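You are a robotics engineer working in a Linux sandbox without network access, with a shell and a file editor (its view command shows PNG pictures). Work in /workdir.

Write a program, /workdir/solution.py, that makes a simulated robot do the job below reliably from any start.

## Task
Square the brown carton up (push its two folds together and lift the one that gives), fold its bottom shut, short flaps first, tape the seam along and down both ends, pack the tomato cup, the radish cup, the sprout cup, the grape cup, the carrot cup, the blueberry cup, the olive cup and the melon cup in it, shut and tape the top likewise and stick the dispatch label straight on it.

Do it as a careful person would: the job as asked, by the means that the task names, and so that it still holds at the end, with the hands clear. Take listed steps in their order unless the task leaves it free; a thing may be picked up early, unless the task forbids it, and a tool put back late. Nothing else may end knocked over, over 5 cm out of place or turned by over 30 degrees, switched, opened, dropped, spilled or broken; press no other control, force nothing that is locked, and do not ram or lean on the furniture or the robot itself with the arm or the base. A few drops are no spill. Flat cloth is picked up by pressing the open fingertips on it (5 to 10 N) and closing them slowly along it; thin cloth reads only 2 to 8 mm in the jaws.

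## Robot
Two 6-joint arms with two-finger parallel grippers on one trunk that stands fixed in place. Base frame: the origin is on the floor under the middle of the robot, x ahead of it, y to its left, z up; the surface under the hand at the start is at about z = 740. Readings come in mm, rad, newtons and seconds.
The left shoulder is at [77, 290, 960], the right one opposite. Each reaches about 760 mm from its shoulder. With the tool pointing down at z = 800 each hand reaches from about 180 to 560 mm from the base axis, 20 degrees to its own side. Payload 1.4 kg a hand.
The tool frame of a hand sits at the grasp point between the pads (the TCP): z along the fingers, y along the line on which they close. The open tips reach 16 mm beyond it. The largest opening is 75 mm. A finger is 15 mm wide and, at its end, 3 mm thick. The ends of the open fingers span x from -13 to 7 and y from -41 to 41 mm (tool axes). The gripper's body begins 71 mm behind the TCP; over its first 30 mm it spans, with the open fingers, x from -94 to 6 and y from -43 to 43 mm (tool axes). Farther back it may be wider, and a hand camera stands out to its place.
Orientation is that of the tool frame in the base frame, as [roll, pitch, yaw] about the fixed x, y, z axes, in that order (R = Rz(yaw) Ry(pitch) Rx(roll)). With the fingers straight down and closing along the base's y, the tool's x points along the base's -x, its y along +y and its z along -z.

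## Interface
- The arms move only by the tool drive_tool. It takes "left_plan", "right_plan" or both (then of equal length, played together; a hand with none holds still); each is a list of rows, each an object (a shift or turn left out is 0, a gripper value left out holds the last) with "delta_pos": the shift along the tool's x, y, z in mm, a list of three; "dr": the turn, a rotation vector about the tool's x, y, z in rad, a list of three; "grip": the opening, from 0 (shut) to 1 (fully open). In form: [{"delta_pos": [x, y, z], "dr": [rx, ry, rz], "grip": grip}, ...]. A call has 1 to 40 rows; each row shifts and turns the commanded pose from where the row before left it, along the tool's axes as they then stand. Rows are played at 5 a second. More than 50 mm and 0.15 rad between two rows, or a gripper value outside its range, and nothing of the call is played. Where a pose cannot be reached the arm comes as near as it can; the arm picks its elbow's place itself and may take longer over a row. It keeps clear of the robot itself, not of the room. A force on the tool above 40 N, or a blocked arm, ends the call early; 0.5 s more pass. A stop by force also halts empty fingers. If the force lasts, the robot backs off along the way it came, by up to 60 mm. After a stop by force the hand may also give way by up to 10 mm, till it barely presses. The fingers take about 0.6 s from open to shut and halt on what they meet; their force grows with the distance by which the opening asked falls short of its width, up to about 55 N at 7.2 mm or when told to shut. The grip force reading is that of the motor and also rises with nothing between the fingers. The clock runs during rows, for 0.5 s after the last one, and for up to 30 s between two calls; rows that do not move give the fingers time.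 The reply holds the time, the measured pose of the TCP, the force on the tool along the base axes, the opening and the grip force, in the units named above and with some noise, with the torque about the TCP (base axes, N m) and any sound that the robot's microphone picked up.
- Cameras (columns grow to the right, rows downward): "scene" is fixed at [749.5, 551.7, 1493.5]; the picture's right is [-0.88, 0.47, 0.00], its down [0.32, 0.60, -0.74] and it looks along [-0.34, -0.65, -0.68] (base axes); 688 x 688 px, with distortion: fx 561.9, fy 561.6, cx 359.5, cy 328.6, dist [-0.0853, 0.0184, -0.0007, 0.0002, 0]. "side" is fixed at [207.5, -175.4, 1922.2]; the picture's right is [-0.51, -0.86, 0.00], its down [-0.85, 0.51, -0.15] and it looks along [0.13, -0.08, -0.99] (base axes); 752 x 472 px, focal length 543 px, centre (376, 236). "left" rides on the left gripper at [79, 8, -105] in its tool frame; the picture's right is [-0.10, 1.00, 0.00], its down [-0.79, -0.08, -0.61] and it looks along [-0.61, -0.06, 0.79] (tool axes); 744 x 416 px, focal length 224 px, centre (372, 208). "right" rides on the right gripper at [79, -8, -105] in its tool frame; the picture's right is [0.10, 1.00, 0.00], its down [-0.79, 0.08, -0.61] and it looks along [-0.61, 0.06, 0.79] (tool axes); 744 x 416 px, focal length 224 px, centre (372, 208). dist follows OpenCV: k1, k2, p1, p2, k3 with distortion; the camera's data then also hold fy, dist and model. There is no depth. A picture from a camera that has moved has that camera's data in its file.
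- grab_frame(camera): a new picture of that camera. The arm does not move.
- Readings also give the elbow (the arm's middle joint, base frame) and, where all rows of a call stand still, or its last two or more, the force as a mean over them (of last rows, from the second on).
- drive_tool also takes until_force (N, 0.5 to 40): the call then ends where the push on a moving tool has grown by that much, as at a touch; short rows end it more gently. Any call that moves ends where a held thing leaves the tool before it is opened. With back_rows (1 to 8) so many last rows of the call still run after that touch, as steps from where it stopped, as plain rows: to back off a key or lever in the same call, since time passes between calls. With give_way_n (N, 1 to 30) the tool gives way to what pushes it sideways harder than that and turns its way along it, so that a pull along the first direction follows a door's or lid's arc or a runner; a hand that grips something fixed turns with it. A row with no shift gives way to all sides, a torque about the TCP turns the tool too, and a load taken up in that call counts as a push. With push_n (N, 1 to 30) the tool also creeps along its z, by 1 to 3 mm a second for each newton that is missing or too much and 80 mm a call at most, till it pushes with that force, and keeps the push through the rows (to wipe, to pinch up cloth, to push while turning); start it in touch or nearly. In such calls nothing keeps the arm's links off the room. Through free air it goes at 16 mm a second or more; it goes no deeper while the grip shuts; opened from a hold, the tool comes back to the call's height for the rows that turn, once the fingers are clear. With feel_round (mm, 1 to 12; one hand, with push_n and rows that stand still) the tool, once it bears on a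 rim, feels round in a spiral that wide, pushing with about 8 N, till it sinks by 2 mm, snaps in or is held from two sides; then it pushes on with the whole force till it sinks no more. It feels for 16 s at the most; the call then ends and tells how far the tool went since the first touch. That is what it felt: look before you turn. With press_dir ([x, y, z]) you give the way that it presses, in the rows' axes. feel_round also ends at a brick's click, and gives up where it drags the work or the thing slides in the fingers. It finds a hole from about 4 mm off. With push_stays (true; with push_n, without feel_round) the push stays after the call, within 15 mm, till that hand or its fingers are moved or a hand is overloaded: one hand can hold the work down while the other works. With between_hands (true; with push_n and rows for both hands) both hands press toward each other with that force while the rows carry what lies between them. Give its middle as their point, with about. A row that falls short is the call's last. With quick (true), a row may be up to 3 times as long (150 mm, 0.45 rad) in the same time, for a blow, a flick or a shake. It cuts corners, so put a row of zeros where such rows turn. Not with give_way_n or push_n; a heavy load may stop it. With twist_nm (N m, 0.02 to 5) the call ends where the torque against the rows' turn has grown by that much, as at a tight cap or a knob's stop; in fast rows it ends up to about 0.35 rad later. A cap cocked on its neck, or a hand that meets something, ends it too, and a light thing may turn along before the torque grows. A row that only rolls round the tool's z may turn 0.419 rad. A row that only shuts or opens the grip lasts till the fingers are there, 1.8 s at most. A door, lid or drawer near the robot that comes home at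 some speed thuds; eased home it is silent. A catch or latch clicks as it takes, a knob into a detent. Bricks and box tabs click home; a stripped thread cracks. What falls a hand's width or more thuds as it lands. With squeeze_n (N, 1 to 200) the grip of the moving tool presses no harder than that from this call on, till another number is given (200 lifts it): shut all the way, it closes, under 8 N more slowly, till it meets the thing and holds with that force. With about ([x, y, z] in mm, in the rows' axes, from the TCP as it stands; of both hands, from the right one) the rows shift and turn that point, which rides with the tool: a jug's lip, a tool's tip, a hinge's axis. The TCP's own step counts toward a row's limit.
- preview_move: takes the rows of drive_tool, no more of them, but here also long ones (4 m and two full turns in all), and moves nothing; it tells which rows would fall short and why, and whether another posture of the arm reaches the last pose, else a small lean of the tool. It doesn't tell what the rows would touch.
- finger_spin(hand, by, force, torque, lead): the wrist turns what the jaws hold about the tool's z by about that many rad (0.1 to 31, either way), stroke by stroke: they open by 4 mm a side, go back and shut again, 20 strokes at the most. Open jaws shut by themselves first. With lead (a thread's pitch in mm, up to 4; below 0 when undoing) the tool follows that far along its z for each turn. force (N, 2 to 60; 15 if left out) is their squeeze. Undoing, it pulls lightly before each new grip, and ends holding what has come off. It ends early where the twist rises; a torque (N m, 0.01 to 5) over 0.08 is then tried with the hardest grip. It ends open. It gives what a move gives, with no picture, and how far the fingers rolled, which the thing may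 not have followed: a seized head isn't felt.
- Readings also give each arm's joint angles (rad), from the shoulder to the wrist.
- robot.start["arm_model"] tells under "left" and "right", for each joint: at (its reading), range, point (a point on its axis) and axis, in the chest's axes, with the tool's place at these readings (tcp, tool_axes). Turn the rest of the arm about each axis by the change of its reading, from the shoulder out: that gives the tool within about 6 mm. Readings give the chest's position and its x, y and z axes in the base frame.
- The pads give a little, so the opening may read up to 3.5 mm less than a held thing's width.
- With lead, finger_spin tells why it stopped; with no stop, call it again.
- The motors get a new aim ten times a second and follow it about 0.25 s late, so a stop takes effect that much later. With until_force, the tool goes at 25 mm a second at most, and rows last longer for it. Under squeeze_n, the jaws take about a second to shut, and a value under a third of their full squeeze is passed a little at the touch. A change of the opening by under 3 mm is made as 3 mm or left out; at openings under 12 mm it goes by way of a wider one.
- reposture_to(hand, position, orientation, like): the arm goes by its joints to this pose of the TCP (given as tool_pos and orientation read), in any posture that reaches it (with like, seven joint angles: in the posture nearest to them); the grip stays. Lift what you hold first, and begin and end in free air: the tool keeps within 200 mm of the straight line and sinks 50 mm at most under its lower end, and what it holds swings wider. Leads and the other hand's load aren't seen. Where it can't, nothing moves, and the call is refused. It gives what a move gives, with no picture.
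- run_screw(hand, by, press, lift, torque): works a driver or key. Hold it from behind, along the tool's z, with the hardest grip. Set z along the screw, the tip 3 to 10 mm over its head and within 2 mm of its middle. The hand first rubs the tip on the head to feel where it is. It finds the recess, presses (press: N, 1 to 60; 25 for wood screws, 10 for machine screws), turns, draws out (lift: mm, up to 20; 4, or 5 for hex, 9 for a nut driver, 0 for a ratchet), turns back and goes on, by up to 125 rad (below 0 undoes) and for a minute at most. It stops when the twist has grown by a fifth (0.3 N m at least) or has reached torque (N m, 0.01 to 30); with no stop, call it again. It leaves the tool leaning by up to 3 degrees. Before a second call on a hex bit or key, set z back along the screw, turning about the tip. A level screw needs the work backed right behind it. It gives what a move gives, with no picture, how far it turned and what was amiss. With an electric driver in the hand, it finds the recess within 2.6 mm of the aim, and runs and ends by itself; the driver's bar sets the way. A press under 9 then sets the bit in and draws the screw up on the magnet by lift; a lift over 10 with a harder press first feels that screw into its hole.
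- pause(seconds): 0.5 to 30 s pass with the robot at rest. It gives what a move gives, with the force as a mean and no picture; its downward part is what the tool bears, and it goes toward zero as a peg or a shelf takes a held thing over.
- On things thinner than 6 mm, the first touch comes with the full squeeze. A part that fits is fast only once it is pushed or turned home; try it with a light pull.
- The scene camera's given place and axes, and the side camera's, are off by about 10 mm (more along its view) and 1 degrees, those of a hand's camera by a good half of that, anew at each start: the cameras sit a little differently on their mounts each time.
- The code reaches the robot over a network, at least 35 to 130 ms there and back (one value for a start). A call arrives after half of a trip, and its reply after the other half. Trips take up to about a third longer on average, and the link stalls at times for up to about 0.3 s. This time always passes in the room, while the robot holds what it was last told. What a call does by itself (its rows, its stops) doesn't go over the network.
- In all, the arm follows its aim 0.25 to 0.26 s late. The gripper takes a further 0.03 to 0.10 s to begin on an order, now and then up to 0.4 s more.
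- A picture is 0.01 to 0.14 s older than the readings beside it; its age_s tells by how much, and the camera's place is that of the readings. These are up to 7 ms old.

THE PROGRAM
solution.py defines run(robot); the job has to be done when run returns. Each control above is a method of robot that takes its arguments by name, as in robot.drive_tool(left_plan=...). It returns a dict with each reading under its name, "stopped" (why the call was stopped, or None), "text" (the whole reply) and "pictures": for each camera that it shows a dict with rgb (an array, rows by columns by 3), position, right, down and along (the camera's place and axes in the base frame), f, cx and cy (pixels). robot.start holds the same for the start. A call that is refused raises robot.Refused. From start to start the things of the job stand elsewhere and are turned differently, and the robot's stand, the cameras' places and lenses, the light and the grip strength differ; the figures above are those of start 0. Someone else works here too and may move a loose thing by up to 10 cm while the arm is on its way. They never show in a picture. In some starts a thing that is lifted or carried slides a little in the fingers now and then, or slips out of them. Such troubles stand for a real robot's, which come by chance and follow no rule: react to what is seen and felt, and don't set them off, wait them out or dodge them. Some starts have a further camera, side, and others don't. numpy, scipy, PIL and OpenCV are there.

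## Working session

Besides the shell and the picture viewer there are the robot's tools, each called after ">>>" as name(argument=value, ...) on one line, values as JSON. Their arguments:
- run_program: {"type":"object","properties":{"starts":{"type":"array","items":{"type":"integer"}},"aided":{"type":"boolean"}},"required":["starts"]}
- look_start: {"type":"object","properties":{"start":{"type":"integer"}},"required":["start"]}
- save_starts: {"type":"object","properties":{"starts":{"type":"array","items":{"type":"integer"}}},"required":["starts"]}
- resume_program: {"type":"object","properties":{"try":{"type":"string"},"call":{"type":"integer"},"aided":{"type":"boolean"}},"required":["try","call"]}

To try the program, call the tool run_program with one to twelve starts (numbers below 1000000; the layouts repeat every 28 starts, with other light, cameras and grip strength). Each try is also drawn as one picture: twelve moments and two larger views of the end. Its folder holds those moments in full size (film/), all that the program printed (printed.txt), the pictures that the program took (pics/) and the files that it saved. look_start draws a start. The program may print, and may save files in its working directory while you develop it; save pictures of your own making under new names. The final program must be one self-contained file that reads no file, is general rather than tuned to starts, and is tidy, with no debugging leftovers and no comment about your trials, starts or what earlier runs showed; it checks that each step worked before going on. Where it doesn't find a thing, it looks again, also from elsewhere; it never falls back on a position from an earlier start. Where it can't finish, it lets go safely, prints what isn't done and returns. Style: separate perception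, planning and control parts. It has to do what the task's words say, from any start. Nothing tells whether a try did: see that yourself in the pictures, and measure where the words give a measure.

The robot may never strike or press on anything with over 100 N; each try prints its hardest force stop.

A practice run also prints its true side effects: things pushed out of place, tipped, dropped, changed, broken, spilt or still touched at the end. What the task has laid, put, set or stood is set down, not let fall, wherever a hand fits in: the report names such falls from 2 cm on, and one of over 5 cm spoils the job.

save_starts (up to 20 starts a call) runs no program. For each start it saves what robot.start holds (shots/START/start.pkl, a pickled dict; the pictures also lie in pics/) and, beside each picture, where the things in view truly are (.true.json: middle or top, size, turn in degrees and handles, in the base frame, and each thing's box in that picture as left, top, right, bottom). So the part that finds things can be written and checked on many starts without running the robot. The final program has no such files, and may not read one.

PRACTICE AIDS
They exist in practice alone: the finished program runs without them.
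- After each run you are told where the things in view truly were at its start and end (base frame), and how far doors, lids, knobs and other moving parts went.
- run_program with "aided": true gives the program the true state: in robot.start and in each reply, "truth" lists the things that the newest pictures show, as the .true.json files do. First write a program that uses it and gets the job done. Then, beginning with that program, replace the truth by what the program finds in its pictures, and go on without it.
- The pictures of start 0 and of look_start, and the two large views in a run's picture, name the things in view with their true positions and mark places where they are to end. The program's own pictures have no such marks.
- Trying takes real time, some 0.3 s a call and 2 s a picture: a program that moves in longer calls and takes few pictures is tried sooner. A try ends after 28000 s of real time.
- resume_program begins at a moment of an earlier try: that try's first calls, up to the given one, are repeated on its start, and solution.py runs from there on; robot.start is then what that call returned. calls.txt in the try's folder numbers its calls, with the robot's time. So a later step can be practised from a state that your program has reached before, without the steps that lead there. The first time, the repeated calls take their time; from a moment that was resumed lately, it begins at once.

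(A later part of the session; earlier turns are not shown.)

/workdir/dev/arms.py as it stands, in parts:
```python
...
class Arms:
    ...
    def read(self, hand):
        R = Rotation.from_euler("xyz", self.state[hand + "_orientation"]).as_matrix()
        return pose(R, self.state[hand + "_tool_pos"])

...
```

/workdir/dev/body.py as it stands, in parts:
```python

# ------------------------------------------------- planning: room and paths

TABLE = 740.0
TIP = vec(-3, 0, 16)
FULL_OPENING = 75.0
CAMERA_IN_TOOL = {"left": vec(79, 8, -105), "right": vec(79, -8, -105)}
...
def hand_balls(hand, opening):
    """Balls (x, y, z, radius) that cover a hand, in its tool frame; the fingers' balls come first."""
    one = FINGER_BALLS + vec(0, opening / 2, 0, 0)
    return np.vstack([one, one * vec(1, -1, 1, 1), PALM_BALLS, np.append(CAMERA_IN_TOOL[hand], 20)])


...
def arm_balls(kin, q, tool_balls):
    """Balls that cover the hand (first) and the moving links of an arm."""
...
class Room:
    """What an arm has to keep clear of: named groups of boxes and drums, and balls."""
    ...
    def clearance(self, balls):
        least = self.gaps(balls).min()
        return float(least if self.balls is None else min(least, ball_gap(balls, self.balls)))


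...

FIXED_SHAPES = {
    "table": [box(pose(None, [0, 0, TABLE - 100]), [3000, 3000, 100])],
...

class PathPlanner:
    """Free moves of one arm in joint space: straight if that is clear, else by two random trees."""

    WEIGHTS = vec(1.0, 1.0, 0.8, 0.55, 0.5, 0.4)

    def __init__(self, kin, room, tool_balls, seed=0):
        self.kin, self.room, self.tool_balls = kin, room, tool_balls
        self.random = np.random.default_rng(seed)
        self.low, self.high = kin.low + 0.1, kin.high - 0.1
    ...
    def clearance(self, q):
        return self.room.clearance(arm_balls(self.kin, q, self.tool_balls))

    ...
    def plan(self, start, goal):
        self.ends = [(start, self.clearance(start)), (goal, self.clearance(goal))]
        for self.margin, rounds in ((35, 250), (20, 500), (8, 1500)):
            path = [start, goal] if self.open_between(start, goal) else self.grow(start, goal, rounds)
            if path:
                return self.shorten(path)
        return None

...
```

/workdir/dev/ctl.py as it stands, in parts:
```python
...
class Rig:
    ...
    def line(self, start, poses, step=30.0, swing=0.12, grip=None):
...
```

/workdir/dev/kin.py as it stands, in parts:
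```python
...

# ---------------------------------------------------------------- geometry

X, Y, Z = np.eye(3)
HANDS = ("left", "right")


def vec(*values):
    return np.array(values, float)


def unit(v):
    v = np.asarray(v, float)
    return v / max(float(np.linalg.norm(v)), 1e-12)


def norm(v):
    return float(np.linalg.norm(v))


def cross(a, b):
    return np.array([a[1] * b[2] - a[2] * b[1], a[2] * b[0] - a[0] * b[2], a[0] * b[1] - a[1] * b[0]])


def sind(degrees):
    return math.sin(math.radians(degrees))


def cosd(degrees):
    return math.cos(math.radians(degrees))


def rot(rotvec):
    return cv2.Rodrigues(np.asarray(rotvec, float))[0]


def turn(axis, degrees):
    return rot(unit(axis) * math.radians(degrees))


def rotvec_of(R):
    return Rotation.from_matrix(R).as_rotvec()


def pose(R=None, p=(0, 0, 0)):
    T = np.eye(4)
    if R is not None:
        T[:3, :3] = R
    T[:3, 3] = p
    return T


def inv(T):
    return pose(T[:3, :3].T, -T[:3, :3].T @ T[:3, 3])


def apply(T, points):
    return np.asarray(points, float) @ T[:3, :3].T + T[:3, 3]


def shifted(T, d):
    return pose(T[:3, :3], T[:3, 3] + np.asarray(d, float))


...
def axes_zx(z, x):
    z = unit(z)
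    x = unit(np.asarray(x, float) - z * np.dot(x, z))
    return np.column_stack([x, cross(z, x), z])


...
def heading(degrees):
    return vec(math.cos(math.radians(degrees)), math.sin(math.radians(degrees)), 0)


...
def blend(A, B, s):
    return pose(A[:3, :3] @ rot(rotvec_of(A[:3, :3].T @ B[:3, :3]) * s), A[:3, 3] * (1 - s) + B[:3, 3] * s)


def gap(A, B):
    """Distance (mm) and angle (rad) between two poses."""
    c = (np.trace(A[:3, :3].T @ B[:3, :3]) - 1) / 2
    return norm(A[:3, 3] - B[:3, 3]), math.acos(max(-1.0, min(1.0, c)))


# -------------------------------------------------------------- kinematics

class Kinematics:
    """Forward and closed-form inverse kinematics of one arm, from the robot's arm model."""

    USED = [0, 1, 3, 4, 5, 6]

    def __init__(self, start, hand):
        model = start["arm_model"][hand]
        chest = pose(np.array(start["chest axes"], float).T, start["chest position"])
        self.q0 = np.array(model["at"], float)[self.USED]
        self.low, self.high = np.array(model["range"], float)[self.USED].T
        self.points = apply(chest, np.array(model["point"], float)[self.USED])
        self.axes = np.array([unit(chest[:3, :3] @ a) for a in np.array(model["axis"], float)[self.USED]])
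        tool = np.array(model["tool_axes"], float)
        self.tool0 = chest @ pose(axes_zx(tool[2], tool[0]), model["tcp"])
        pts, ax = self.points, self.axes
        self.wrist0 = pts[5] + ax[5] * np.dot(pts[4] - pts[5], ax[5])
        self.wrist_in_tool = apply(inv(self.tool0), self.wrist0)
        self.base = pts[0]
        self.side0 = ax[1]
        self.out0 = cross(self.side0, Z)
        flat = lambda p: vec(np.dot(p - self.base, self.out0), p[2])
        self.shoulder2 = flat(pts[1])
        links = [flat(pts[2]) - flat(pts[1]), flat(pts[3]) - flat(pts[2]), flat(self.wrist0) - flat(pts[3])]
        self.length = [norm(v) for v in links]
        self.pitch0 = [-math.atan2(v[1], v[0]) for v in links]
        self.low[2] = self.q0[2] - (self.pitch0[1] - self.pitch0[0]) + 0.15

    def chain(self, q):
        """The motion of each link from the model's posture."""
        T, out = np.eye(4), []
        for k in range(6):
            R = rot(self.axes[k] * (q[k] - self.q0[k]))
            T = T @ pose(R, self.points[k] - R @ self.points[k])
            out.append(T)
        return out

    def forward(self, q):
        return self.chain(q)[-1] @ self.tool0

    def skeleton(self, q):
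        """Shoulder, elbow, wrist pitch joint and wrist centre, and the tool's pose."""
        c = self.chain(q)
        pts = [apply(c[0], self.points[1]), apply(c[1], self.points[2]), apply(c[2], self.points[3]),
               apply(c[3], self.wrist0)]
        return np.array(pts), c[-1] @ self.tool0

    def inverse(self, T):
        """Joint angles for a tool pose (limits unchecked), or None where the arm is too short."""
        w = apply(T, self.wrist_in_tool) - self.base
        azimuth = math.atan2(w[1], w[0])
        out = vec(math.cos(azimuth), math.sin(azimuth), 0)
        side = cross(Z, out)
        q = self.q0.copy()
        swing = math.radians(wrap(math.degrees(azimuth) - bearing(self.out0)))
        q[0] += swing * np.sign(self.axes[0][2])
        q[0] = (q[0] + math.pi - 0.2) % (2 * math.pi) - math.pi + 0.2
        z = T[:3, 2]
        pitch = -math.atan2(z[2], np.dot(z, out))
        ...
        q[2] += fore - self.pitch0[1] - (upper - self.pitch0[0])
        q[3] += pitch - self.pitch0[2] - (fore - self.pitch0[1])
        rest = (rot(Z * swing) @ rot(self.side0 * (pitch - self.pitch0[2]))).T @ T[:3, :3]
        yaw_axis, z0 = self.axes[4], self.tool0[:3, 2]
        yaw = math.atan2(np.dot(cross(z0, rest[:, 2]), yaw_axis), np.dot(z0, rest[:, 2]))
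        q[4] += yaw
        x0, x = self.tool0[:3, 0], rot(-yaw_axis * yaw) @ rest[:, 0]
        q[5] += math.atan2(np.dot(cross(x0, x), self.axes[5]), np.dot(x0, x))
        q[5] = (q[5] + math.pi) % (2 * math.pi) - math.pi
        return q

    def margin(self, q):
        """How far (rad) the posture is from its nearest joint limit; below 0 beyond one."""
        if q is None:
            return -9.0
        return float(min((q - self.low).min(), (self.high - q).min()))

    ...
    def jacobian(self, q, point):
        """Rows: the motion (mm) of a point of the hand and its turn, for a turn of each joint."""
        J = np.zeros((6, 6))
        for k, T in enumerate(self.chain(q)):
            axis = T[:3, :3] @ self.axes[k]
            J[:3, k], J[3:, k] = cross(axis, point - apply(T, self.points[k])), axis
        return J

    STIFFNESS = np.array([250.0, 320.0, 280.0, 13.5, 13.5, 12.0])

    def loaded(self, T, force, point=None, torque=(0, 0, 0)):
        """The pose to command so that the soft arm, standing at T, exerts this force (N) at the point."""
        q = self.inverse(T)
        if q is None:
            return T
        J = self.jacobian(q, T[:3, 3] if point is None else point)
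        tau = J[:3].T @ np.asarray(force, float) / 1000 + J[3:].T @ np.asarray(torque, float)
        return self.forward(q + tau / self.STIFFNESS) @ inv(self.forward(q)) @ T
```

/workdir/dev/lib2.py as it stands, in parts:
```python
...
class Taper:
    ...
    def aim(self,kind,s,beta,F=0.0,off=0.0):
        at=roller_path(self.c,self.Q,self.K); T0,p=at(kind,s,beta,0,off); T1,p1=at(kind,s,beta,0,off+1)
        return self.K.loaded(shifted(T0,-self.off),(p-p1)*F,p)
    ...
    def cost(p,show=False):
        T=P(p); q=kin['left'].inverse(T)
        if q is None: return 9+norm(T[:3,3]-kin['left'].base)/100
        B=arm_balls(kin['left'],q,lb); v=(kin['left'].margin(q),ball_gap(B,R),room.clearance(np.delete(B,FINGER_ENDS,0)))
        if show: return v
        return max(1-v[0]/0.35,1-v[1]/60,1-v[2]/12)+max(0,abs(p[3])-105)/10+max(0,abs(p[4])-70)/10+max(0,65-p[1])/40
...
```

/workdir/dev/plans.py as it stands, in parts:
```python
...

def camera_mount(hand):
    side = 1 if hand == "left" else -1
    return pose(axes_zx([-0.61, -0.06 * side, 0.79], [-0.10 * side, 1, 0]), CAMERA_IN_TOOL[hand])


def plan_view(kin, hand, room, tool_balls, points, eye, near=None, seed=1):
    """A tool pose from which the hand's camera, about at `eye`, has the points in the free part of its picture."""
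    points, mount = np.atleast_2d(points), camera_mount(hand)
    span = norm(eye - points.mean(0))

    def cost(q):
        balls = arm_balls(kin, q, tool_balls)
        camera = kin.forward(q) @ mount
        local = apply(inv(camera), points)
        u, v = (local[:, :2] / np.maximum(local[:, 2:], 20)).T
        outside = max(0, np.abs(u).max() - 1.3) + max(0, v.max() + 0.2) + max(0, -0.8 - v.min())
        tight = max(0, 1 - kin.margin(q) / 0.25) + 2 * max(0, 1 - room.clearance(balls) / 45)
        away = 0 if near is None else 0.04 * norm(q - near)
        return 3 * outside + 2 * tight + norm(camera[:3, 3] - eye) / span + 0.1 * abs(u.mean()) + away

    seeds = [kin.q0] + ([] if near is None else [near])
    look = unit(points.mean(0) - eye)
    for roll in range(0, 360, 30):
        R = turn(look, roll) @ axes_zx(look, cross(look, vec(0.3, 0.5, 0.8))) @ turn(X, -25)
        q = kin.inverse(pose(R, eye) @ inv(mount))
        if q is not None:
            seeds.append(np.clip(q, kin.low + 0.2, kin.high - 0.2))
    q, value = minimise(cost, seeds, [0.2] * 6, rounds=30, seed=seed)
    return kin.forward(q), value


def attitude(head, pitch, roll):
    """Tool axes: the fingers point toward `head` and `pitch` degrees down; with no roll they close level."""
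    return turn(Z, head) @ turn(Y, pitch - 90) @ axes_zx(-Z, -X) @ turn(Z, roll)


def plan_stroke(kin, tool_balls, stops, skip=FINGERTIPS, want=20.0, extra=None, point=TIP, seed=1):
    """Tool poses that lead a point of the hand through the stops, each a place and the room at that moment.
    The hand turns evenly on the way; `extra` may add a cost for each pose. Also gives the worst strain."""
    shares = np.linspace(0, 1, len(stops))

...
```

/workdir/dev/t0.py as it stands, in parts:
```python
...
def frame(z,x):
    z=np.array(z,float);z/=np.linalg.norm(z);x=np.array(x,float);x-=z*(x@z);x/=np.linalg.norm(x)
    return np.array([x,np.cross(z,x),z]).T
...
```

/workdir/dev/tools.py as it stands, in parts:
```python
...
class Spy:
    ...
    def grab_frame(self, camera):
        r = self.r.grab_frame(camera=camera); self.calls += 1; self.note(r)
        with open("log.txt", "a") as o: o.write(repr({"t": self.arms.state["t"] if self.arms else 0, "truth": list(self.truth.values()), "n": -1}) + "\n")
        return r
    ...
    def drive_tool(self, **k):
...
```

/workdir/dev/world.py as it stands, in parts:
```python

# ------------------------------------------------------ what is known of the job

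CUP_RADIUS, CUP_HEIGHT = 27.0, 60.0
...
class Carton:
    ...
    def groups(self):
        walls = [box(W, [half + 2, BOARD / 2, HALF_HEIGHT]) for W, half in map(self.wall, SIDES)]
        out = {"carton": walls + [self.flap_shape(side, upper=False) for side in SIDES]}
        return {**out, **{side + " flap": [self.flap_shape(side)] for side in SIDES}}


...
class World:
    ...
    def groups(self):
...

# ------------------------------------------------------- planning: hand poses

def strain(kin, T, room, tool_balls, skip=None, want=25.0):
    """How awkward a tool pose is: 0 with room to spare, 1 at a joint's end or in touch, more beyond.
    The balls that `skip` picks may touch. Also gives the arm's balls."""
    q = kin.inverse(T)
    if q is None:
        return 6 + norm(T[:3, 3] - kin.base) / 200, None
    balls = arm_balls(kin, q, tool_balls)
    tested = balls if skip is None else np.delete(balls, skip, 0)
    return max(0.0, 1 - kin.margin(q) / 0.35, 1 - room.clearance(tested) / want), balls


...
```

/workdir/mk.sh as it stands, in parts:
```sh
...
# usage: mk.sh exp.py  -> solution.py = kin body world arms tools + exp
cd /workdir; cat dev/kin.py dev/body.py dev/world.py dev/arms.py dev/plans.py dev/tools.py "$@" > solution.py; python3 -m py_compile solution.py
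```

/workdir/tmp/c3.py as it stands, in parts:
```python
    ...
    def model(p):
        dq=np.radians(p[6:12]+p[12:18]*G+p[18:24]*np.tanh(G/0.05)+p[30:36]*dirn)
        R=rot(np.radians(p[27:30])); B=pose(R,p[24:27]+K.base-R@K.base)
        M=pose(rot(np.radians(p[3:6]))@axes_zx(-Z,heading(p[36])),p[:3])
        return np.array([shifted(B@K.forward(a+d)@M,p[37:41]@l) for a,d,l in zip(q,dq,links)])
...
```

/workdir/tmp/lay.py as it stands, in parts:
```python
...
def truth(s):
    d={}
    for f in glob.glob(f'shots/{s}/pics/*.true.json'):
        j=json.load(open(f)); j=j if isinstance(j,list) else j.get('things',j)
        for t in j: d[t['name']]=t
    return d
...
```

```bash
mkdir -p /workdir/src && cd /workdir && python3 - <<'E'
k=open('dev/kin.py').read()
a=k.index('# -------------------------------------------------------------- kinematics')
head='''"""Squares up, tapes, packs, shuts and labels a carton with two soft arms.

The parts, in order: geometry and kinematics, models of the things, perception, planning, control, the job.
Lengths are in mm, forces in N, angles in degrees unless they are joint angles or rotation vectors.
"""
import copy
import itertools
import math

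import cv2
import numpy as np
from scipy.optimize import least_squares
from scipy.spatial.transform import Rotation

'''
geo=k[k.index('# ---------------------------------------------------------------- geometry'):a].replace('# ---------------------------------------------------------------- geometry','# ================================================================ geometry')
geo=geo.replace('HANDS = ("left", "right")\n','HANDS = ("left", "right")\nSIDE = {"left": 1, "right": -1}\nOTHER = {"left": "right", "right": "left"}\n')
open('src/10_geometry.py','w').write(head+geo.rstrip()+'''


def flat(v):
    return vec(v[0], v[1], 0)


def down(p, head=0.0, lean=0.0):
    """A tool pose with the fingers down, leaning toward `head`, and closing across that way."""
    return pose(turn(Z, head) @ turn(Y, -lean) @ axes_zx(-Z, -X), p)


def attitude(head, pitch, roll):
    """Tool axes: the fingers point toward `head` and `pitch` degrees down; with no roll they close level."""
    return turn(Z, head) @ turn(Y, pitch - 90) @ axes_zx(-Z, -X) @ turn(Z, roll)


def minimise(cost, seeds, spread, rounds=14, brood=14, seed=1):
    """A small evolution strategy: the best parameters near the seeds, and their cost."""
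    random = np.random.default_rng(seed)
    spread = np.asarray(spread, float)
    pool = sorted(((cost(np.asarray(s, float)), k, np.asarray(s, float)) for k, s in enumerate(seeds)))
    for k in range(rounds):
        parents = pool[:max(1, 4 - 4 * k // rounds)]
        scale = 0.85 ** (k * 14 / rounds)
        for j in range(brood):
            child = parents[j % len(parents)][2] + random.normal(0, 1, len(spread)) * spread * scale
            pool.append((cost(child), len(seeds) + k * brood + j, child))
        pool = sorted(pool)[:4]
    return pool[0][2], pool[0][0]


class Trouble(Exception):
    """A step cannot go on as planned."""
''')
kin=k[a:].replace('# -------------------------------------------------------------- kinematics','\n\n# ============================================================== kinematics')
kin=kin.replace('''    """Forward and closed-form inverse kinematics of one arm, from the robot's arm model."""

    USED = [0, 1, 3, 4, 5, 6]
''','''    """Forward and closed-form inverse kinematics of one arm: as the robot reads it, or, once corrected, as it
    truly stands. Joint angles are always those of the readings."""

    USED = [0, 1, 3, 4, 5, 6]
    STIFFNESS = np.array([250.0, 320.0, 280.0, 13.5, 13.5, 12.0])
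    FLEX = np.radians([0.03, 0.04, 0.03, 0.38, 0.7, 0.7])
''').replace('''    STIFFNESS = np.array([250.0, 320.0, 280.0, 13.5, 13.5, 12.0])

    def loaded''','''    def loaded''')
kin=kin.replace('''        flat = lambda p: vec(np.dot(p - self.base, self.out0), p[2])
        self.shoulder2 = flat(pts[1])
        links = [flat(pts[2]) - flat(pts[1]), flat(pts[3]) - flat(pts[2]), flat(self.wrist0) - flat(pts[3])]
''','''        in_plane = np.array([[np.dot(p - self.base, self.out0), p[2]] for p in (*pts[1:4], self.wrist0)])
        self.shoulder2, links = in_plane[0], np.diff(in_plane, axis=0)
''')
kin=kin.replace('''+ 0.15

    def chain(self, q):
        """The motion of each link from the model's posture."""
        T, out = np.eye(4), []
        for k in range(6):
            R = rot(self.axes[k] * (q[k] - self.q0[k]))
''','''+ 0.15
        self.offsets, self.stand, self.unstand = np.zeros(6), np.eye(4), np.eye(4)
        self.ahead = self.inverse(down(vec(self.base[0] + 320, self.base[1], 800)))

    def corrected(self, errors):
        """The true arm, given its joints' zero errors, its stand's tilt and the tool's error straight ahead."""
        arm = copy.copy(self)
        R = rot(np.radians([errors[6], errors[7], 0]))
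        arm.offsets, arm.stand = np.radians(errors[:6]), pose(R, self.base - R @ self.base)
        miss = arm.forward(self.ahead + self.sag(self.ahead))[:3, 3] - self.forward(self.ahead)[:3, 3]
        arm.stand = shifted(arm.stand, errors[8:11] - miss)
        arm.unstand = inv(arm.stand)
        return arm

    def chain(self, q):
        """The motion of each link from the model's posture."""
        T, out = self.stand, []
        for k, angle in enumerate(q + self.offsets - self.q0):
            R = rot(self.axes[k] * angle)
''')
a=kin.index('    def skeleton'); b=kin.index('    def inverse')
kin=kin[:a]+'''    def sag(self, q):
        """How far each joint bends under the arm's weight, unseen by its motor."""
        links = self.chain(q)
        axes = np.array([T[:3, :3] @ axis for T, axis in zip(links, self.axes)])
        joints = np.array([apply(T, point) for T, point in zip(links, self.points)])
        wrist, palm = apply(links[3], self.wrist0), apply(links[5] @ self.tool0, [-38, 0, -95])
        centres = np.array([joints[0], (joints[1] + joints[2]) / 2, (joints[2] + joints[3]) / 2,
                            (joints[3] + wrist) / 2, wrist, palm])
        weights = vec(0, 13.7, 9.8, 4.4, 3.9, 7.8)
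        return self.FLEX * [cross(weights[k:] @ (centres[k:] - joints[k]), -Z) @ axes[k] / 1000 for k in range(6)]

'''+kin[b:]
kin=kin.replace('''        w = apply(T, self.wrist_in_tool) - self.base
''','''        T = self.unstand @ T
        w = apply(T, self.wrist_in_tool) - self.base
''').replace('''        q[5] = (q[5] + math.pi) % (2 * math.pi) - math.pi
        return q
''','''        q[5] = (q[5] + math.pi) % (2 * math.pi) - math.pi
        return q - self.offsets
''')
open('src/20_kinematics.py','w').write(kin)
E
cat > src/40_views.py <<'E'


# ===================================================== perception: pictures

class View:
    """A picture, with the lens and the pose of the camera that took it."""

    def __init__(self, camera, picture):
        self.camera = camera
        self.rgb = np.asarray(picture["rgb"], np.float32)
        self.focal = vec(picture["f"], picture.get("fy", picture["f"]))
        self.centre = vec(picture["cx"], picture["cy"])
        self.dist = np.array(picture.get("dist", np.zeros(5)), float)
        self.T = self.given = pose(axes_zx(picture["along"], picture["right"]), picture["position"])
        self.joints = self.mount = None
        self.robot = np.zeros((0, 4))

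    @property
    def eye(self):
        return self.T[:3, 3]

    def project(self, points, T=None):
        """The pixels of points; those behind the camera or far off its axis land outside the picture."""
        T = self.T if T is None else T
        local = (np.asarray(points, float) - T[:3, 3]) @ T[:3, :3]
        depth = np.maximum(local[..., 2], 1e-3)
        x, y = np.clip(local[..., 0] / depth, -3, 3), np.clip(local[..., 1] / depth, -3, 3)
        if self.dist.any():
            k1, k2, p1, p2, k3 = self.dist
            r = x * x + y * y
            s = 1 + r * (k1 + r * (k2 + r * k3))
            x, y = x * s + 2 * p1 * x * y + p2 * (r + 2 * x * x), y * s + p1 * (r + 2 * y * y) + 2 * p2 * x * y
        return np.stack([x, y], -1) * self.focal + self.centre

    def on_plane(self, pixel, height):
        """Where the ray through a pixel meets a level plane."""
        K = np.array([[self.focal[0], 0, self.centre[0]], [0, self.focal[1], self.centre[1]], [0, 0, 1]])
        xy = cv2.undistortPoints(np.array(pixel, float).reshape(1, 1, 2), K, self.dist).ravel()
        ray = self.T[:3, :3] @ np.append(xy, 1)
        return self.eye + ray * (height - self.eye[2]) / ray[2]

    def inside(self, pixels, margin=2.0):
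        size = vec(*self.rgb.shape[1::-1])
        return ((pixels > margin) & (pixels < size - margin)).all(-1)

    def at(self, pixels, image=None):
        """The picture's values at pixels, an array of any shape."""
        image = self.rgb if image is None else image
        rows = pixels.reshape(-1, pixels.shape[-2] if pixels.ndim > 2 else 1, 2).astype(np.float32) - 0.5
        values = cv2.remap(image, rows, None, cv2.INTER_LINEAR, borderMode=cv2.BORDER_REPLICATE)
        return values.reshape(pixels.shape[:-1] + image.shape[2:])

    def grain(self, points):
        """The mm that a pixel covers at points of a level plane, in its coarser direction."""
        ray = np.asarray(points, float) - self.eye
        return np.abs(ray @ self.T[:3, 2]) / self.focal[0] * np.linalg.norm(ray, axis=-1) / np.maximum(-ray[..., 2], 1)


def plane_grid(low, high, step, height):
    x, y = np.meshgrid(np.arange(low[0], high[0], step), np.arange(low[1], high[1], step), indexing="ij")
    return np.stack([x, y, np.full_like(x, height)], -1).astype(float)


def disc(radius):
    return cv2.getStructuringElement(cv2.MORPH_ELLIPSE, (2 * radius + 1, 2 * radius + 1))


def peaks(score, least, radius, count):
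    """The places of the highest local maxima of a map."""
    found = np.argwhere((score >= cv2.dilate(score, disc(radius))) & (score > least))
    return sorted(map(tuple, found), key=lambda at: -score[at])[:count]


# ------------------------------------------------------------------ the lids

STICKER_RADIUS = 20.0
LID_COLOURS = {"tomato": (0.80, 0.22, 0.20), "radish": (0.95, 0.45, 0.65), "sprout": (0.25, 0.58, 0.28),
               "grape": (0.45, 0.22, 0.55), "carrot": (0.95, 0.52, 0.18), "blueberry": (0.20, 0.35, 0.75),
               "olive": (0.18, 0.18, 0.19), "melon": (0.92, 0.78, 0.22)}


def sticker_outline(view, white, centre):
    """Fits the rim of a lid's white sticker near a guess: its middle, and the ring's colours against the white."""
    angles = np.linspace(0, 2 * math.pi, 36, endpoint=False)
    rays, radii = np.column_stack([np.cos(angles), np.sin(angles), 0 * angles]), np.arange(0, 31, 0.5)
    waves = np.column_stack([np.ones(36), rays[:, :2], np.cos(2 * angles), np.sin(2 * angles)])
    rim, weights = np.full(36, STICKER_RADIUS), np.ones(36)
    for _ in range(3):
        pixels = view.project(centre + rays[:, None] * (radii[None, :, None] * rim[:, None, None] / STICKER_RADIUS))
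        if not view.inside(pixels[:, :52], 0.5).all():
            return None
        profile = view.at(pixels, white)
        paper = np.percentile(profile[:, 10:36], 80)
        dark = 42 + profile[:, 42:54].argmin(1)
        level = (paper + np.median(profile[np.arange(36), dark])) / 2
        bright = (profile > level) & (np.arange(len(radii)) < dark[:, None])
        last = np.where(bright, np.arange(len(radii)), 0).max(1)
        a, b = profile[np.arange(36), last], profile[np.arange(36), last + 1]
        found = (last + np.clip((a - level) / np.maximum(a - b, 1e-3), 0, 1)) * 0.5 * rim / STICKER_RADIUS
        for _ in range(5):
            shape = np.linalg.lstsq(waves * weights[:, None], found * weights, rcond=None)[0]
            misses = found - waves @ shape
            weights = 1 / np.sqrt(1 + (misses / 0.5) ** 2)
        centre, rim = centre + vec(shape[1], shape[2], 0), shape[0] + waves[:, 3:] @ shape[3:]
        if not 15 < shape[0] < 26 or norm(shape[3:]) > 2.6:
            return None
    if np.percentile(np.abs(misses), 85) > 0.35 + 0.22 * view.grain(centre):
        return None
    colours = view.at(view.project(centre + rays[:, None] * (rim[:, None] * vec(0.3, 0.5, 0.65, 0.8, 1.2))[..., None]))
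    paper = colours[:, :4].reshape(-1, 3)
    paper = paper[paper.min(1) >= np.percentile(paper.min(1), 60)].mean(0)
    if paper.min() < 0.7 * paper.max():
        return None
    return centre, colours[:, 4] / paper, shape[0]


def lid_name(ring):
    """The cup whose lid has this ring of colours, or None. Blur and gloss mix some white into them."""
    colour = np.median(ring, axis=0)
    if np.percentile(np.linalg.norm(ring - colour, axis=1), 80) > 0.2:
        return None
    misses = {name: min(norm(colour - (np.array(c) * (1 - haze) + haze)) + 0.1 * haze for haze in (-0.1, 0, 0.1, 0.2, 0.3))
              for name, c in LID_COLOURS.items()}
    name = min(misses, key=misses.get)
    return name if misses[name] < 0.17 else None


def find_lids(view, height=TABLE + CUP_HEIGHT, low=(-50, -900), high=(950, 750)):
    """The middles of the upright cups' lids that a picture shows at a height, by name."""
    grid, white = plane_grid(low, high, 2.0, height), view.rgb.min(2)
    pixels = view.project(grid)
    plain = view.at(pixels, white)
    unlettered = cv2.morphologyEx(plain, cv2.MORPH_CLOSE, disc(3))
    steps = []
    for way in map(heading, range(0, 360, 30)):
        inner, outer = (np.roll(image, np.round(-way[:2] * cells).astype(int), (0, 1))
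                        for image, cells in ((unlettered, 6.5), (plain, 12)))
        steps.append((np.minimum(inner, unlettered) - outer) / (unlettered + 15))
    score = np.min(steps, axis=0) * (view.inside(pixels) & (view.grain(grid) < 5.0))
    lids = {}
    for at in peaks(cv2.blur(score.astype(np.float32), (3, 3)), 0.1, 10, 24):
        outline = sticker_outline(view, white, grid[at])
        name = outline and lid_name(outline[1])
        if name and name not in lids:
            lids[name] = outline[0]
    return lids
E
cat > tmp/v1.py <<'E'
import sys,glob,json,time
src=open('src/10_geometry.py').read()+'\nTABLE=740.;CUP_HEIGHT=60.\n'+open('src/20_kinematics.py').read()+open('src/40_views.py').read()
exec(src)
np.set_printoptions(precision=2,suppress=True,linewidth=200)
def load(f):
    d=json.load(open(f[:-4]+'.json')); d['rgb']=cv2.imread(f)[...,::-1]; return View(f.split('_')[-1][:-4],d)
import collections
S=collections.defaultdict(list); R=[]
for s in range(0,32):
  for f in sorted(glob.glob(f'shots/{s}/pics/000_*.png')):
    v=load(f); white=v.rgb.min(2)
    for t in json.load(open(f[:-4]+'.true.json'))['things']:
        if t['name'].endswith('cup') and 'box' in t and v.camera in('scene','side'):
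            p=vec(*t['centre'])+Z*30; best=None
            for dx in range(-24,25,8):
              for dy in range(-24,25,8):
                o=best or sticker_outline(v,white,p+vec(dx,dy,0))
                if o: best=o
            if best: S[t['name']].append(np.median(best[1],0)); R.append((best[2],v.grain(p)))
for n,c in S.items(): print(n,len(c),np.median(c,0),np.std(c,0))
R=np.array(R); print([ (a,np.round(np.percentile(R[(R[:,1]>a)&(R[:,1]<a+1),0],[10,50,90]),1)) for a in (1,2,3)])
E
time python3 tmp/v1.py
```

```text
tomato cup 46 [0.68 0.26 0.22] [0.05 0.06 0.06]
sprout cup 44 [0.31 0.53 0.29] [0.05 0.04 0.04]
grape cup 45 [0.39 0.27 0.45] [0.04 0.04 0.04]
carrot cup 48 [0.85 0.51 0.27] [0.07 0.03 0.08]
blueberry cup 46 [0.27 0.37 0.6 ] [0.06 0.04 0.06]
olive cup 48 [0.24 0.22 0.21] [0.1  0.09 0.06]
melon cup 54 [0.88 0.74 0.32] [0.08 0.05 0.09]
radish cup 54 [0.85 0.47 0.59] [0.06 0.04 0.04]
[(1, array([18.9, 19.3, 19.6])), (2, array([19. , 19.4, 19.8])), (3, array([18.9, 19.4, 19.7]))]
real	0m9.732s
user	0m9.645s
sys	0m0.144s
```

```bash
cd /workdir && python3 - <<'E'
s=open('src/40_views.py').read()
a=s.index('STICKER_RADIUS = 20.0'); b=s.index('def sticker_outline')
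s=s[:a]+'''STICKER_RADIUS = 19.4
LID_COLOURS = {"tomato": (0.66, 0.22, 0.18), "radish": (0.84, 0.44, 0.58), "sprout": (0.27, 0.51, 0.25),
               "grape": (0.36, 0.23, 0.43), "carrot": (0.84, 0.49, 0.22), "blueberry": (0.23, 0.34, 0.59),
               "olive": (0.19, 0.18, 0.17), "melon": (0.87, 0.73, 0.27)}


'''+s[b:]
open('src/40_views.py','w').write(s)
E
cat > tmp/v1.py <<'E'
import sys,glob,json,time
src=open('src/10_geometry.py').read()+'\nTABLE=740.;CUP_HEIGHT=60.\n'+open('src/20_kinematics.py').read()+open('src/40_views.py').read()
exec(src)
np.set_printoptions(precision=2,suppress=True,linewidth=200)
def load(f):
    d=json.load(open(f[:-4]+'.json')); d['rgb']=cv2.imread(f)[...,::-1]; return View(f.split('_')[-1][:-4],d)
import collections
sys.path.insert(0,'tmp'); from lay import truth
N=collections.Counter(); t0=time.time(); tiles=[]
for s in range(0,32):
  tr=truth(s)
  for f in sorted(glob.glob(f'shots/{s}/pics/000_*.png')):
    v=load(f); L=find_lids(v)
    vis={t['name'][:-4]:t for t in json.load(open(f[:-4]+'.true.json'))['things'] if t['name'].endswith('cup') and 'box' in t}
    N[v.camera,'vis']+=len(vis)
    for n,p in L.items():
        uv=v.project(p); b=vis.get(n,{}).get('box',[0,0,0,0])
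        ok=b[0]<uv[0]<b[2] and b[1]<uv[1]<b[3]; N[v.camera,ok]+=1
        if not ok: print(s,v.camera,n,p,uv)
    for n,t in vis.items():
        b=t['box']
        if n not in L and v.grain(vec(*t['centre']))<4.5:
            x,y=(b[0]+b[2])/2,(b[1]+b[3])/2; r=max(b[2]-b[0],b[3]-b[1])*0.65+2
            tiles.append(cv2.warpAffine(v.rgb[...,::-1].astype(np.uint8),np.array([[28/r,0,28-x*28/r],[0,28/r,28-y*28/r]]),(56,56),flags=cv2.INTER_CUBIC))
print(sorted(N.items(),key=str),(time.time()-t0)/128,len(tiles))
tiles+=[tiles[0]*0]*(-len(tiles)%20); cv2.imwrite('tmp/m.png',np.vstack([np.hstack(tiles[k:k+20]) for k in range(0,len(tiles),20)]))
E
python3 tmp/v1.py
```

```text
21 side grape [508.07 247.55 800.  ] [365.29 161.74]
24 side tomato [447.44 296.17 800.  ] [308.81 170.63]
26 right carrot [434.09 153.28 800.  ] [699.98 246.69]
[(('left', 'vis'), 187), (('left', np.True_), 109), (('right', 'vis'), 190), (('right', np.False_), 1), (('right', np.True_), 91), (('scene', 'vis'), 247), (('scene', np.True_), 190), (('side', 'vis'), 244), (('side', np.False_), 2), (('side', np.True_), 189)] 0.08141420781612396 191
```

View /workdir/tmp/m.png

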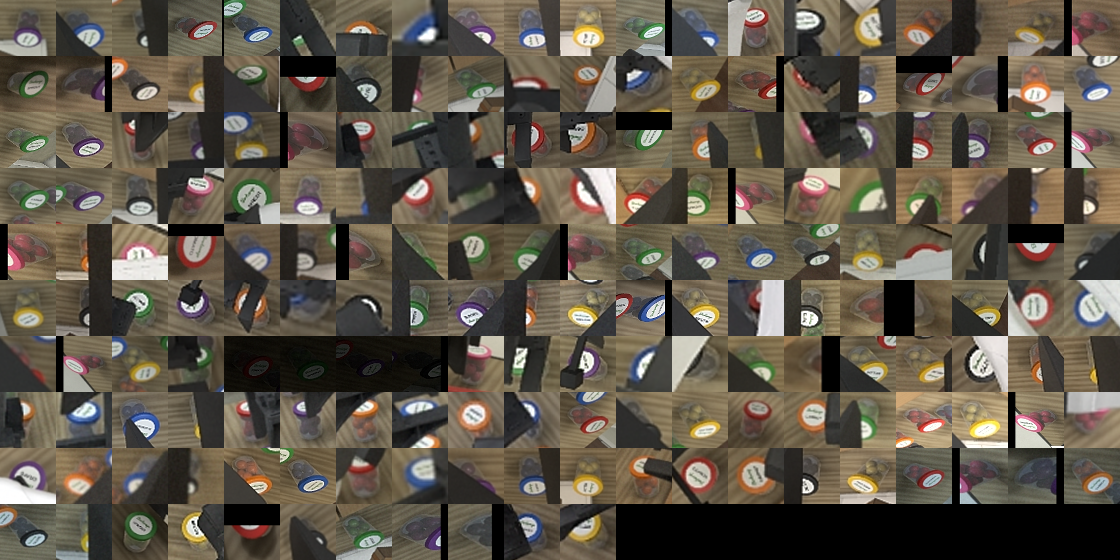

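```bash
cd /workdir && python3 - <<'E'
b=open('dev/body.py').read(); w=open('dev/world.py').read()
a=b.index('class PathPlanner')
body=b[:a].replace('# ------------------------------------------------- planning: room and paths','# ======================================================= models: the robot')
body=body.replace('''FIXED_SHAPES = {''','''def screened(eye, points, balls):
    """Which points the balls hide from an eye."""
    rays, centres = np.asarray(points, float).reshape(-1, 3) - eye, balls[:, :3] - eye
    lengths = np.linalg.norm(rays, axis=1)[:, None]
    along = rays @ centres.T / lengths
    aside = (centres ** 2).sum(1) - along ** 2
    return ((along > 0) & (along < lengths) & (aside < balls[:, 3] ** 2)).any(1).reshape(np.shape(points)[:-1])


FIXED_SHAPES = {''')
open('src/30_body.py','w').write(body.rstrip()+'\n')
w0=w[:w.index('# ------------------------------------------------------- planning: hand poses')].replace('# ------------------------------------------------------ what is known of the job','# ====================================================== models: the things')
open('src/35_things.py','w').write(w0.rstrip()+'\n')
st=w[w.index('def strain'):w.index('def minimise')]
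open('src/50_paths.py','w').write('\n\n# ============================================== planning: ways and viewpoints\n\n'+b[a:].rstrip()+'\n\n\n'+st.rstrip()+'''


def camera_mount(hand):
    return pose(axes_zx([-0.61, -0.06 * SIDE[hand], 0.79], [-0.10 * SIDE[hand], 1, 0]), CAMERA_IN_TOOL[hand])


def in_sight(camera, points, balls):
    """Which points a hand's camera has well inside its picture, with none of the balls in between."""
    local = apply(inv(camera), points)
    u, v = (local[:, :2] / np.maximum(local[:, 2:], 20)).T
    apart = np.linalg.norm(balls[:, :3] - camera[:3, 3], axis=1) > 50
    return (np.abs(u) < 1.4) & (np.abs(v) < 0.78) & ~screened(camera[:3, 3], points, balls[apart] + vec(0, 0, 0, 4))


def plan_survey(kin, hand, room, tool_balls, lids, count, done, seed=0):
    """Postures, as unlike each other and those `done` as may be, from which the hand's camera sees the lids."""
    random, mount, least = np.random.default_rng(seed), camera_mount(hand), min(len(lids), 4)
    candidates = []
    for attempt in range(6000):
        middle = lids[random.integers(len(lids))] * 0.4 + lids.mean(0) * 0.6
        rise = random.uniform(35, 85)
        eye = middle + (heading(random.uniform(0, 360)) * cosd(rise) + Z * sind(rise)) * random.uniform(190, 520)
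        R = axes_zx(middle - eye, heading(random.uniform(0, 360))) @ turn(X, -random.uniform(10, 32)) \\
            @ turn(Y, random.uniform(-35, 35))
        q = kin.inverse(pose(R, eye) @ inv(mount))
        if kin.margin(q) < 0.2:
            continue
        balls = arm_balls(kin, q, tool_balls)
        rays = lids - eye
        sharp = (rays @ R[:, 2]) * np.linalg.norm(rays, axis=1) / np.maximum(-rays[:, 2], 1) < 720
        seen = int((in_sight(pose(R, eye), lids, balls) & sharp).sum())
        if seen >= least - attempt // 2500 and seen and room.clearance(balls) > 55:
            candidates.append((q, seen))
            if len(candidates) >= 25 * count:
                break
    chosen = []
    while candidates and len(chosen) < count:
        taken = np.array(done + chosen or [kin.q0])
        best = max(range(len(candidates)),
                   key=lambda k: np.linalg.norm(taken - candidates[k][0], axis=1).min() * math.sqrt(candidates[k][1]))
        chosen.append(candidates.pop(best)[0])
    return chosen


def plan_view(kin, hand, room, tool_balls, points, eye, near=None, seed=1):
    """A tool pose from which the hand's camera, about at `eye`, has the points in the free part of its picture."""
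    points, mount = np.atleast_2d(points), camera_mount(hand)
    span = norm(eye - points.mean(0))

    def cost(q):
        balls = arm_balls(kin, q, tool_balls)
        camera = kin.forward(q) @ mount
        local = apply(inv(camera), points)
        u, v = (local[:, :2] / np.maximum(local[:, 2:], 20)).T
        outside = max(0, np.abs(u).max() - 1.3) + max(0, v.max() + 0.1) + max(0, -0.8 - v.min())
        tight = max(0, 1 - kin.margin(q) / 0.25) + 2 * max(0, 1 - room.clearance(balls) / 45)
        away = 0 if near is None else 0.04 * norm(q - near)
        return 3 * outside + 2 * tight + norm(camera[:3, 3] - eye) / span + 0.1 * abs(u.mean()) + away

    seeds = [kin.q0] + ([] if near is None else [near])
    look = unit(points.mean(0) - eye)
    for roll in range(0, 360, 30):
        R = turn(look, roll) @ axes_zx(look, cross(look, vec(0.3, 0.5, 0.8))) @ turn(X, -25)
        q = kin.inverse(pose(R, eye) @ inv(mount))
        if q is not None:
            seeds.append(np.clip(q, kin.low + 0.2, kin.high - 0.2))
    q, _ = minimise(cost, seeds, [0.2] * 6, rounds=30, seed=seed)
    return kin.forward(q)
''')
v=open('src/40_views.py').read()
v=v.replace('''        self.rgb = np.asarray(picture["rgb"], np.float32)
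''','''        self.rgb = np.asarray(picture["rgb"], np.float32)
        self.rgb *= 200 / max(float(np.percentile(self.rgb[::4, ::4], 98)), 5.0)
''')
open('src/40_views.py','w').write(v)
E
cat > src/42_calibration.py <<'E'


# -------------------------------------------------- the arms' and cameras' errors

class Calibration:
    """Finds the errors of both arms and of all cameras from the same lids, seen in many postures."""

    ARM_USUAL = vec(0, 0.2, 0, 0, 0, 0, 0, -0.9, 0, 0, 0, 0, 0, 0, 0, 0, 0)
    ARM_SPREAD = vec(1.3, 0.5, 0.4, 3.5, 3.5, 3.5, 0.25, 0.5, 1.5, 1.5, 1.5, 0.45, 0.45, 0.45, 3.5, 3.5, 3.5)
    CAMERA_SPREAD = vec(0.9, 0.9, 0.9, 8, 8, 14)

    def __init__(self, nominal):
        self.nominal, self.kin = nominal, dict(nominal)
        self.errors = {hand: self.ARM_USUAL.copy() for hand in HANDS}
        self.views, self.sightings, self.lids = [], [], {}

    def camera_pose(self, view, errors=None, kin=None):
        errors = (errors or self.errors).get(view.camera, np.zeros(6))
        fault = pose(rot(np.radians(errors[-6:-3])), errors[-3:])
        if view.camera not in HANDS:
            return view.given @ fault
        return (kin or self.kin)[view.camera].forward(view.joints) @ view.mount @ fault

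    def add(self, view):
        self.errors.setdefault(view.camera, np.zeros(6))
        self.views.append(view)
        self.sightings.append(self.sight(view))

    def sight(self, view):
        lids = find_lids(view)
        for name, place in lids.items():
            self.lids.setdefault(name, place)
        return {name: view.project(place) for name, place in lids.items()}

    def misses(self, errors, lids, only=None):
        """The pixels by which the sightings (of one camera, or of all) miss the lids."""
        kin = {hand: self.nominal[hand].corrected(errors[hand]) for hand in HANDS if only in (None, hand)}
        return [view.project([lids[name] for name in seen], self.camera_pose(view, errors, kin)) - list(seen.values())
                if seen and only in (None, view.camera) else np.zeros((len(seen), 2))
                for view, seen in zip(self.views, self.sightings)]

    def solve(self):
        """Gauss-Newton steps, ever less tolerant of sightings that do not fit. Gives the usual miss in pixels."""
        cameras, names = list(self.errors), list(self.lids)
        spread = np.concatenate([self.ARM_SPREAD if c in HANDS else self.CAMERA_SPREAD for c in cameras]
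                                + [np.full(2 * len(names), 300.0)])
        usual = np.concatenate([self.ARM_USUAL if c in HANDS else np.zeros(6) for c in cameras]
                               + [self.lids[name][:2] for name in names])
        x = np.concatenate([self.errors[c] for c in cameras] + [self.lids[name][:2] for name in names])
        owners = [c for c in cameras for _ in self.errors[c]] + [None] * (2 * len(names))

        def unpack(x):
            *parts, rest = np.split(x, np.cumsum([len(self.errors[c]) for c in cameras]))
            return dict(zip(cameras, parts)), {n: np.append(p, TABLE + CUP_HEIGHT) for n, p in zip(names, rest.reshape(-1, 2))}

        def residuals(x, only=None):
            return np.vstack(self.misses(*unpack(x), only)).ravel()

        for tolerance in (40, 15, 6, 2.5, 1.2, 1.0, 1.0):
            plain = {only: residuals(x, only) for only in set(owners)}
            J = np.column_stack([(residuals(x + 0.01 * e, only) - plain[only]) / 0.01
                                 for e, only in zip(np.eye(len(x)), owners)])
            sizes = np.linalg.norm(plain[None].reshape(-1, 2), axis=1)
            weights = np.repeat(1 / (1 + (sizes / tolerance) ** 2), 2) / max(0.35, tolerance / 4) ** 2
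            x = x - np.linalg.solve(J.T * weights @ J + np.diag(spread ** -2),
                                    J.T @ (weights * plain[None]) + (x - usual) / spread ** 2)
        self.errors, self.lids = unpack(x)
        self.kin = {hand: self.nominal[hand].corrected(self.errors[hand]) for hand in HANDS}
        for view in self.views:
            view.T = self.camera_pose(view)
        return float(np.median(np.linalg.norm(residuals(x).reshape(-1, 2), axis=1)))

    def refine(self):
        """Finds the lids anew with the cameras' better poses, and solves again."""
        self.solve()
        self.sightings = [self.sight(view) for view in self.views]
        return self.solve()

    def support(self, hand):
        """How many sightings of this hand's camera fit the solution."""
        return sum(int((np.linalg.norm(miss, axis=1) < 1.5).sum())
                   for view, miss in zip(self.views, self.misses(self.errors, self.lids)) if view.camera == hand)
E
cat > src/60_arms.py <<'E'


# ================================================================= control

def between(start, poses, step, swing):
    """Evenly spaced poses from the start through the given ones."""
    out = []
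    for goal in poses:
        far, angle = gap(start, goal)
        count = max(1, math.ceil(far / step - 1e-6), math.ceil(angle / swing - 1e-6))
        out += [blend(start, goal, (k + 1) / count) for k in range(count)]
        start = goal
    return out


class Arms:
    """Both arms and the cameras. All poses that go in and out are true ones, in the base frame."""

    def __init__(self, robot, world):
        self.robot, self.world, self.state = robot, world, robot.start
        self.nominal = {hand: Kinematics(robot.start, hand) for hand in HANDS}
        self.calibration = Calibration(self.nominal)
        self.command = {hand: self.reading(hand) for hand in HANDS}
        self.aim, self.heard = {}, ""
        self.load = {hand: np.zeros((0, 4)) for hand in HANDS}
        self.recalibrated()

    @property
    def kin(self):
        return self.calibration.kin

    def recalibrated(self):
        self.aim = {hand: self.true_pose(hand, self.command[hand]) for hand in HANDS}

    def reading(self, hand):
        R = Rotation.from_euler("xyz", self.state[hand + "_orientation"]).as_matrix()
        return pose(R, self.state[hand + "_tool_pos"])

    def bent_joints(self, hand, reading):
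        q = self.nominal[hand].inverse(reading)
        if q is None or norm(q - self.motors(hand)) > 2.5:
            q = self.motors(hand)
        return q + self.nominal[hand].sag(q)

    def true_pose(self, hand, reading):
        return self.kin[hand].forward(self.bent_joints(hand, reading))

    def to_command(self, hand, T):
        q = self.kin[hand].inverse(T)
        if q is None:
            return self.command[hand] @ inv(self.aim[hand]) @ T
        return self.nominal[hand].forward(q - self.nominal[hand].sag(q))

    def motors(self, hand):
        return np.array(self.state[hand + "_joint angles"], float)[Kinematics.USED]

    def joints(self, hand):
        return self.bent_joints(hand, self.reading(hand))

    def read(self, hand):
        return self.true_pose(hand, self.reading(hand))

    def force(self, hand):
        return np.array(self.state[hand + "_ft_force"], float)

    def opening(self, hand):
        return float(self.state[hand + "_opening"])

    def tool_balls(self, hand, opening=None):
        return np.vstack([hand_balls(hand, self.opening(hand) if opening is None else opening), self.load[hand]])

    def balls(self, hand):
        return arm_balls(self.kin[hand], self.joints(hand), self.tool_balls(hand))

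    def room(self, hand):
        """All that this hand has to keep clear of, with the other arm where it is now."""
        return Room(self.world.groups(), self.balls(OTHER[hand]))

    def look(self, camera):
        """A new picture, or None where the robot lacks that camera."""
        if camera not in self.robot.start["pictures"]:
            return None
        reply = self.robot.grab_frame(camera=camera)
        self.state = {**self.state, **reply}
        view = View(camera, reply["pictures"][camera])
        if camera in HANDS:
            view.joints, view.mount = self.joints(camera), inv(self.reading(camera)) @ view.given
        view.T = self.calibration.camera_pose(view)
        balls = np.vstack([self.balls(hand) for hand in HANDS])
        view.robot = balls[np.linalg.norm(balls[:, :3] - view.eye, axis=1) > 50]
        return view

    def pause(self, seconds):
        self.state = {**self.state, **self.robot.pause(seconds=seconds)}

    def rows_to(self, hand, T):
        command = self.to_command(hand, T)
        step = inv(self.command[hand]) @ command
        self.aim[hand], self.command[hand] = T, command
        return {"delta_pos": step[:3, 3].tolist(), "dr": rotvec_of(step[:3, :3]).tolist()}

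    def play(self, paths, grips=None, **options):
        """Plays poses, one a row, for one hand or both. Gives None, or why the move ended early."""
        count, self.heard = max(len(path) for path in paths.values()), ""
        for first in range(0, count, 40):
            plans = {}
            for hand, path in paths.items():
                rows = [self.rows_to(hand, path[min(k, len(path) - 1)]) for k in range(first, min(first + 40, count))]
                if grips and grips.get(hand) is not None:
                    rows[0]["grip"] = min(1.0, max(0.0, grips[hand] / FULL_OPENING))
                plans[hand + "_plan"] = rows
            self.state = self.robot.drive_tool(**plans, **options)
            self.heard += " ".join(line for line in self.state["text"].split("\n") if line.startswith("heard"))
            why = self.state["stopped"] or ("out of reach" if "out of reach" in self.state["text"] else None)
            if why:
                self.resync(*paths)
                return why
        return None

    def resync(self, *hands):
        """After a stop, the robot's command is where its tool stands."""
        for hand in hands:
            self.command[hand], self.aim[hand] = self.reading(hand), self.read(hand)

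    def move(self, hand, *poses, step=25.0, swing=0.11, grip=None, **options):
        return self.play({hand: between(self.aim[hand], poses, step, swing)}, {hand: grip}, **options)

    def both(self, pairs, step=25.0, swing=0.11, grips=None, **options):
        """Moves both hands in step through pairs of poses (left, right)."""
        paths, last = {hand: [] for hand in HANDS}, [self.aim[hand] for hand in HANDS]
        for pair in pairs:
            count = max(len(between(a, [b], step, swing)) for a, b in zip(last, pair))
            for hand, a, b in zip(HANDS, last, pair):
                paths[hand] += [blend(a, b, (k + 1) / count) for k in range(count)]
            last = pair
        return self.play(paths, grips, **options)

    def grip(self, hand, opening, rows=1, **options):
        return self.play({hand: [self.aim[hand]] * rows}, {hand: opening}, **options)

    def settle(self, hand, goal, point=TIP, within=1.5, tries=3):
        """Makes up for the arm's friction and sag, till a point of the free hand is where the goal has it."""
        for _ in range(tries):
            miss = apply(goal, point) - apply(self.read(hand), point)
            if norm(miss) < within or norm(miss) > 25:
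                break
            self.move(hand, shifted(self.aim[hand], 0.85 * miss))

    def travel(self, hand, goal, grip=None, room=None, pace=1.0):
        """Goes to a pose by a clear way; the fingers go to the given opening (mm) meanwhile."""
        kin = self.kin[hand]
        target = kin.inverse(goal)
        if kin.margin(target) < 0:
            raise Trouble("a pose is out of the %s arm's reach" % hand)
        balls = self.tool_balls(hand, max(self.opening(hand), grip or 0))
        room = room or self.room(hand)
        if room.clearance(arm_balls(kin, target, balls)) < 0:
            raise Trouble("something is in the %s arm's way" % hand)
        for attempt in range(2):
            start = kin.inverse(self.aim[hand])
            start = self.joints(hand) if start is None else start
            way = PathPlanner(kin, room, balls, attempt).plan(start, target)
            if way is None:
                break
            rows, last, before = [], self.aim[hand], self.aim[hand]
            for a, b in zip(way, way[1:]):
                for s in np.linspace(0, 1, 2 + int(np.abs(b - a).max() / 0.012))[1:]:
                    T = kin.forward(a + (b - a) * s)
                    far, angle = gap(last, T)
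                    if far > 36 * pace or angle > 0.125:
                        rows.append(before)
                        last = before
                    before = T
            why = self.play({hand: between(self.aim[hand], rows + [goal], 44, 0.14)}, {hand: grip})
            far, angle = gap(self.read(hand), goal)
            if why is None and far < 20 and angle < 0.09:
                return
            self.resync(hand)
        raise Trouble("no clear way for the %s arm" % hand)
E
python3 -c "
import pickle
s=pickle.load(open('shots/0/start.pkl','rb')); print(s.keys(), s['pictures']['scene'].keys())
for l in open('runs/065_start11/log.txt'):
    d=eval(l)
    if d['n']==21: print(repr(d['s']['text'][-500:]))
"
```

```text
dict_keys(['stopped', 'text', 't', 'left_tool_pos', 'left_orientation', 'left_ft_force', 'left_moment', 'left_opening', 'left_gripper_force', 'left_joint angles', 'left_elbow', 'right_tool_pos', 'right_orientation', 'right_ft_force', 'right_moment', 'right_opening', 'right_gripper_force', 'right_joint angles', 'right_elbow', 'chest position', 'chest axes', 'pictures', 'arm_model']) dict_keys(['position', 'right', 'down', 'along', 'f', 'cx', 'cy', 'fy', 'dist', 'model', 'age_s', 'rgb'])
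".0, 1206.9]\nright_tool_pos: [421.2, -297.3, 1106.0]\nright_orientation: [1.594, 1.163, 1.663]\nright_ft_force: [1.8, -2.2, 5.6]\nright_moment: [0.6, 0.14, 0.12]\nright_opening: 21.8\nright_gripper_force: 58.2\nright_joint angles: [-0.134, -0.585, 0.0, 2.52, -0.356, 1.367, 0.407]\nright_elbow: [-63.9, -283.0, 1180.1]\nright joints allow a turn about the tool's z of: [1.571, -2.269]\nchest position: [-0.4, -0.0, 960.1]\nchest axes: [[1.0, 0.0, 0.0004], [0.0, 1.0, -0.0002], [-0.0004, 0.0002, 1.0]]\nheard: rip"
```

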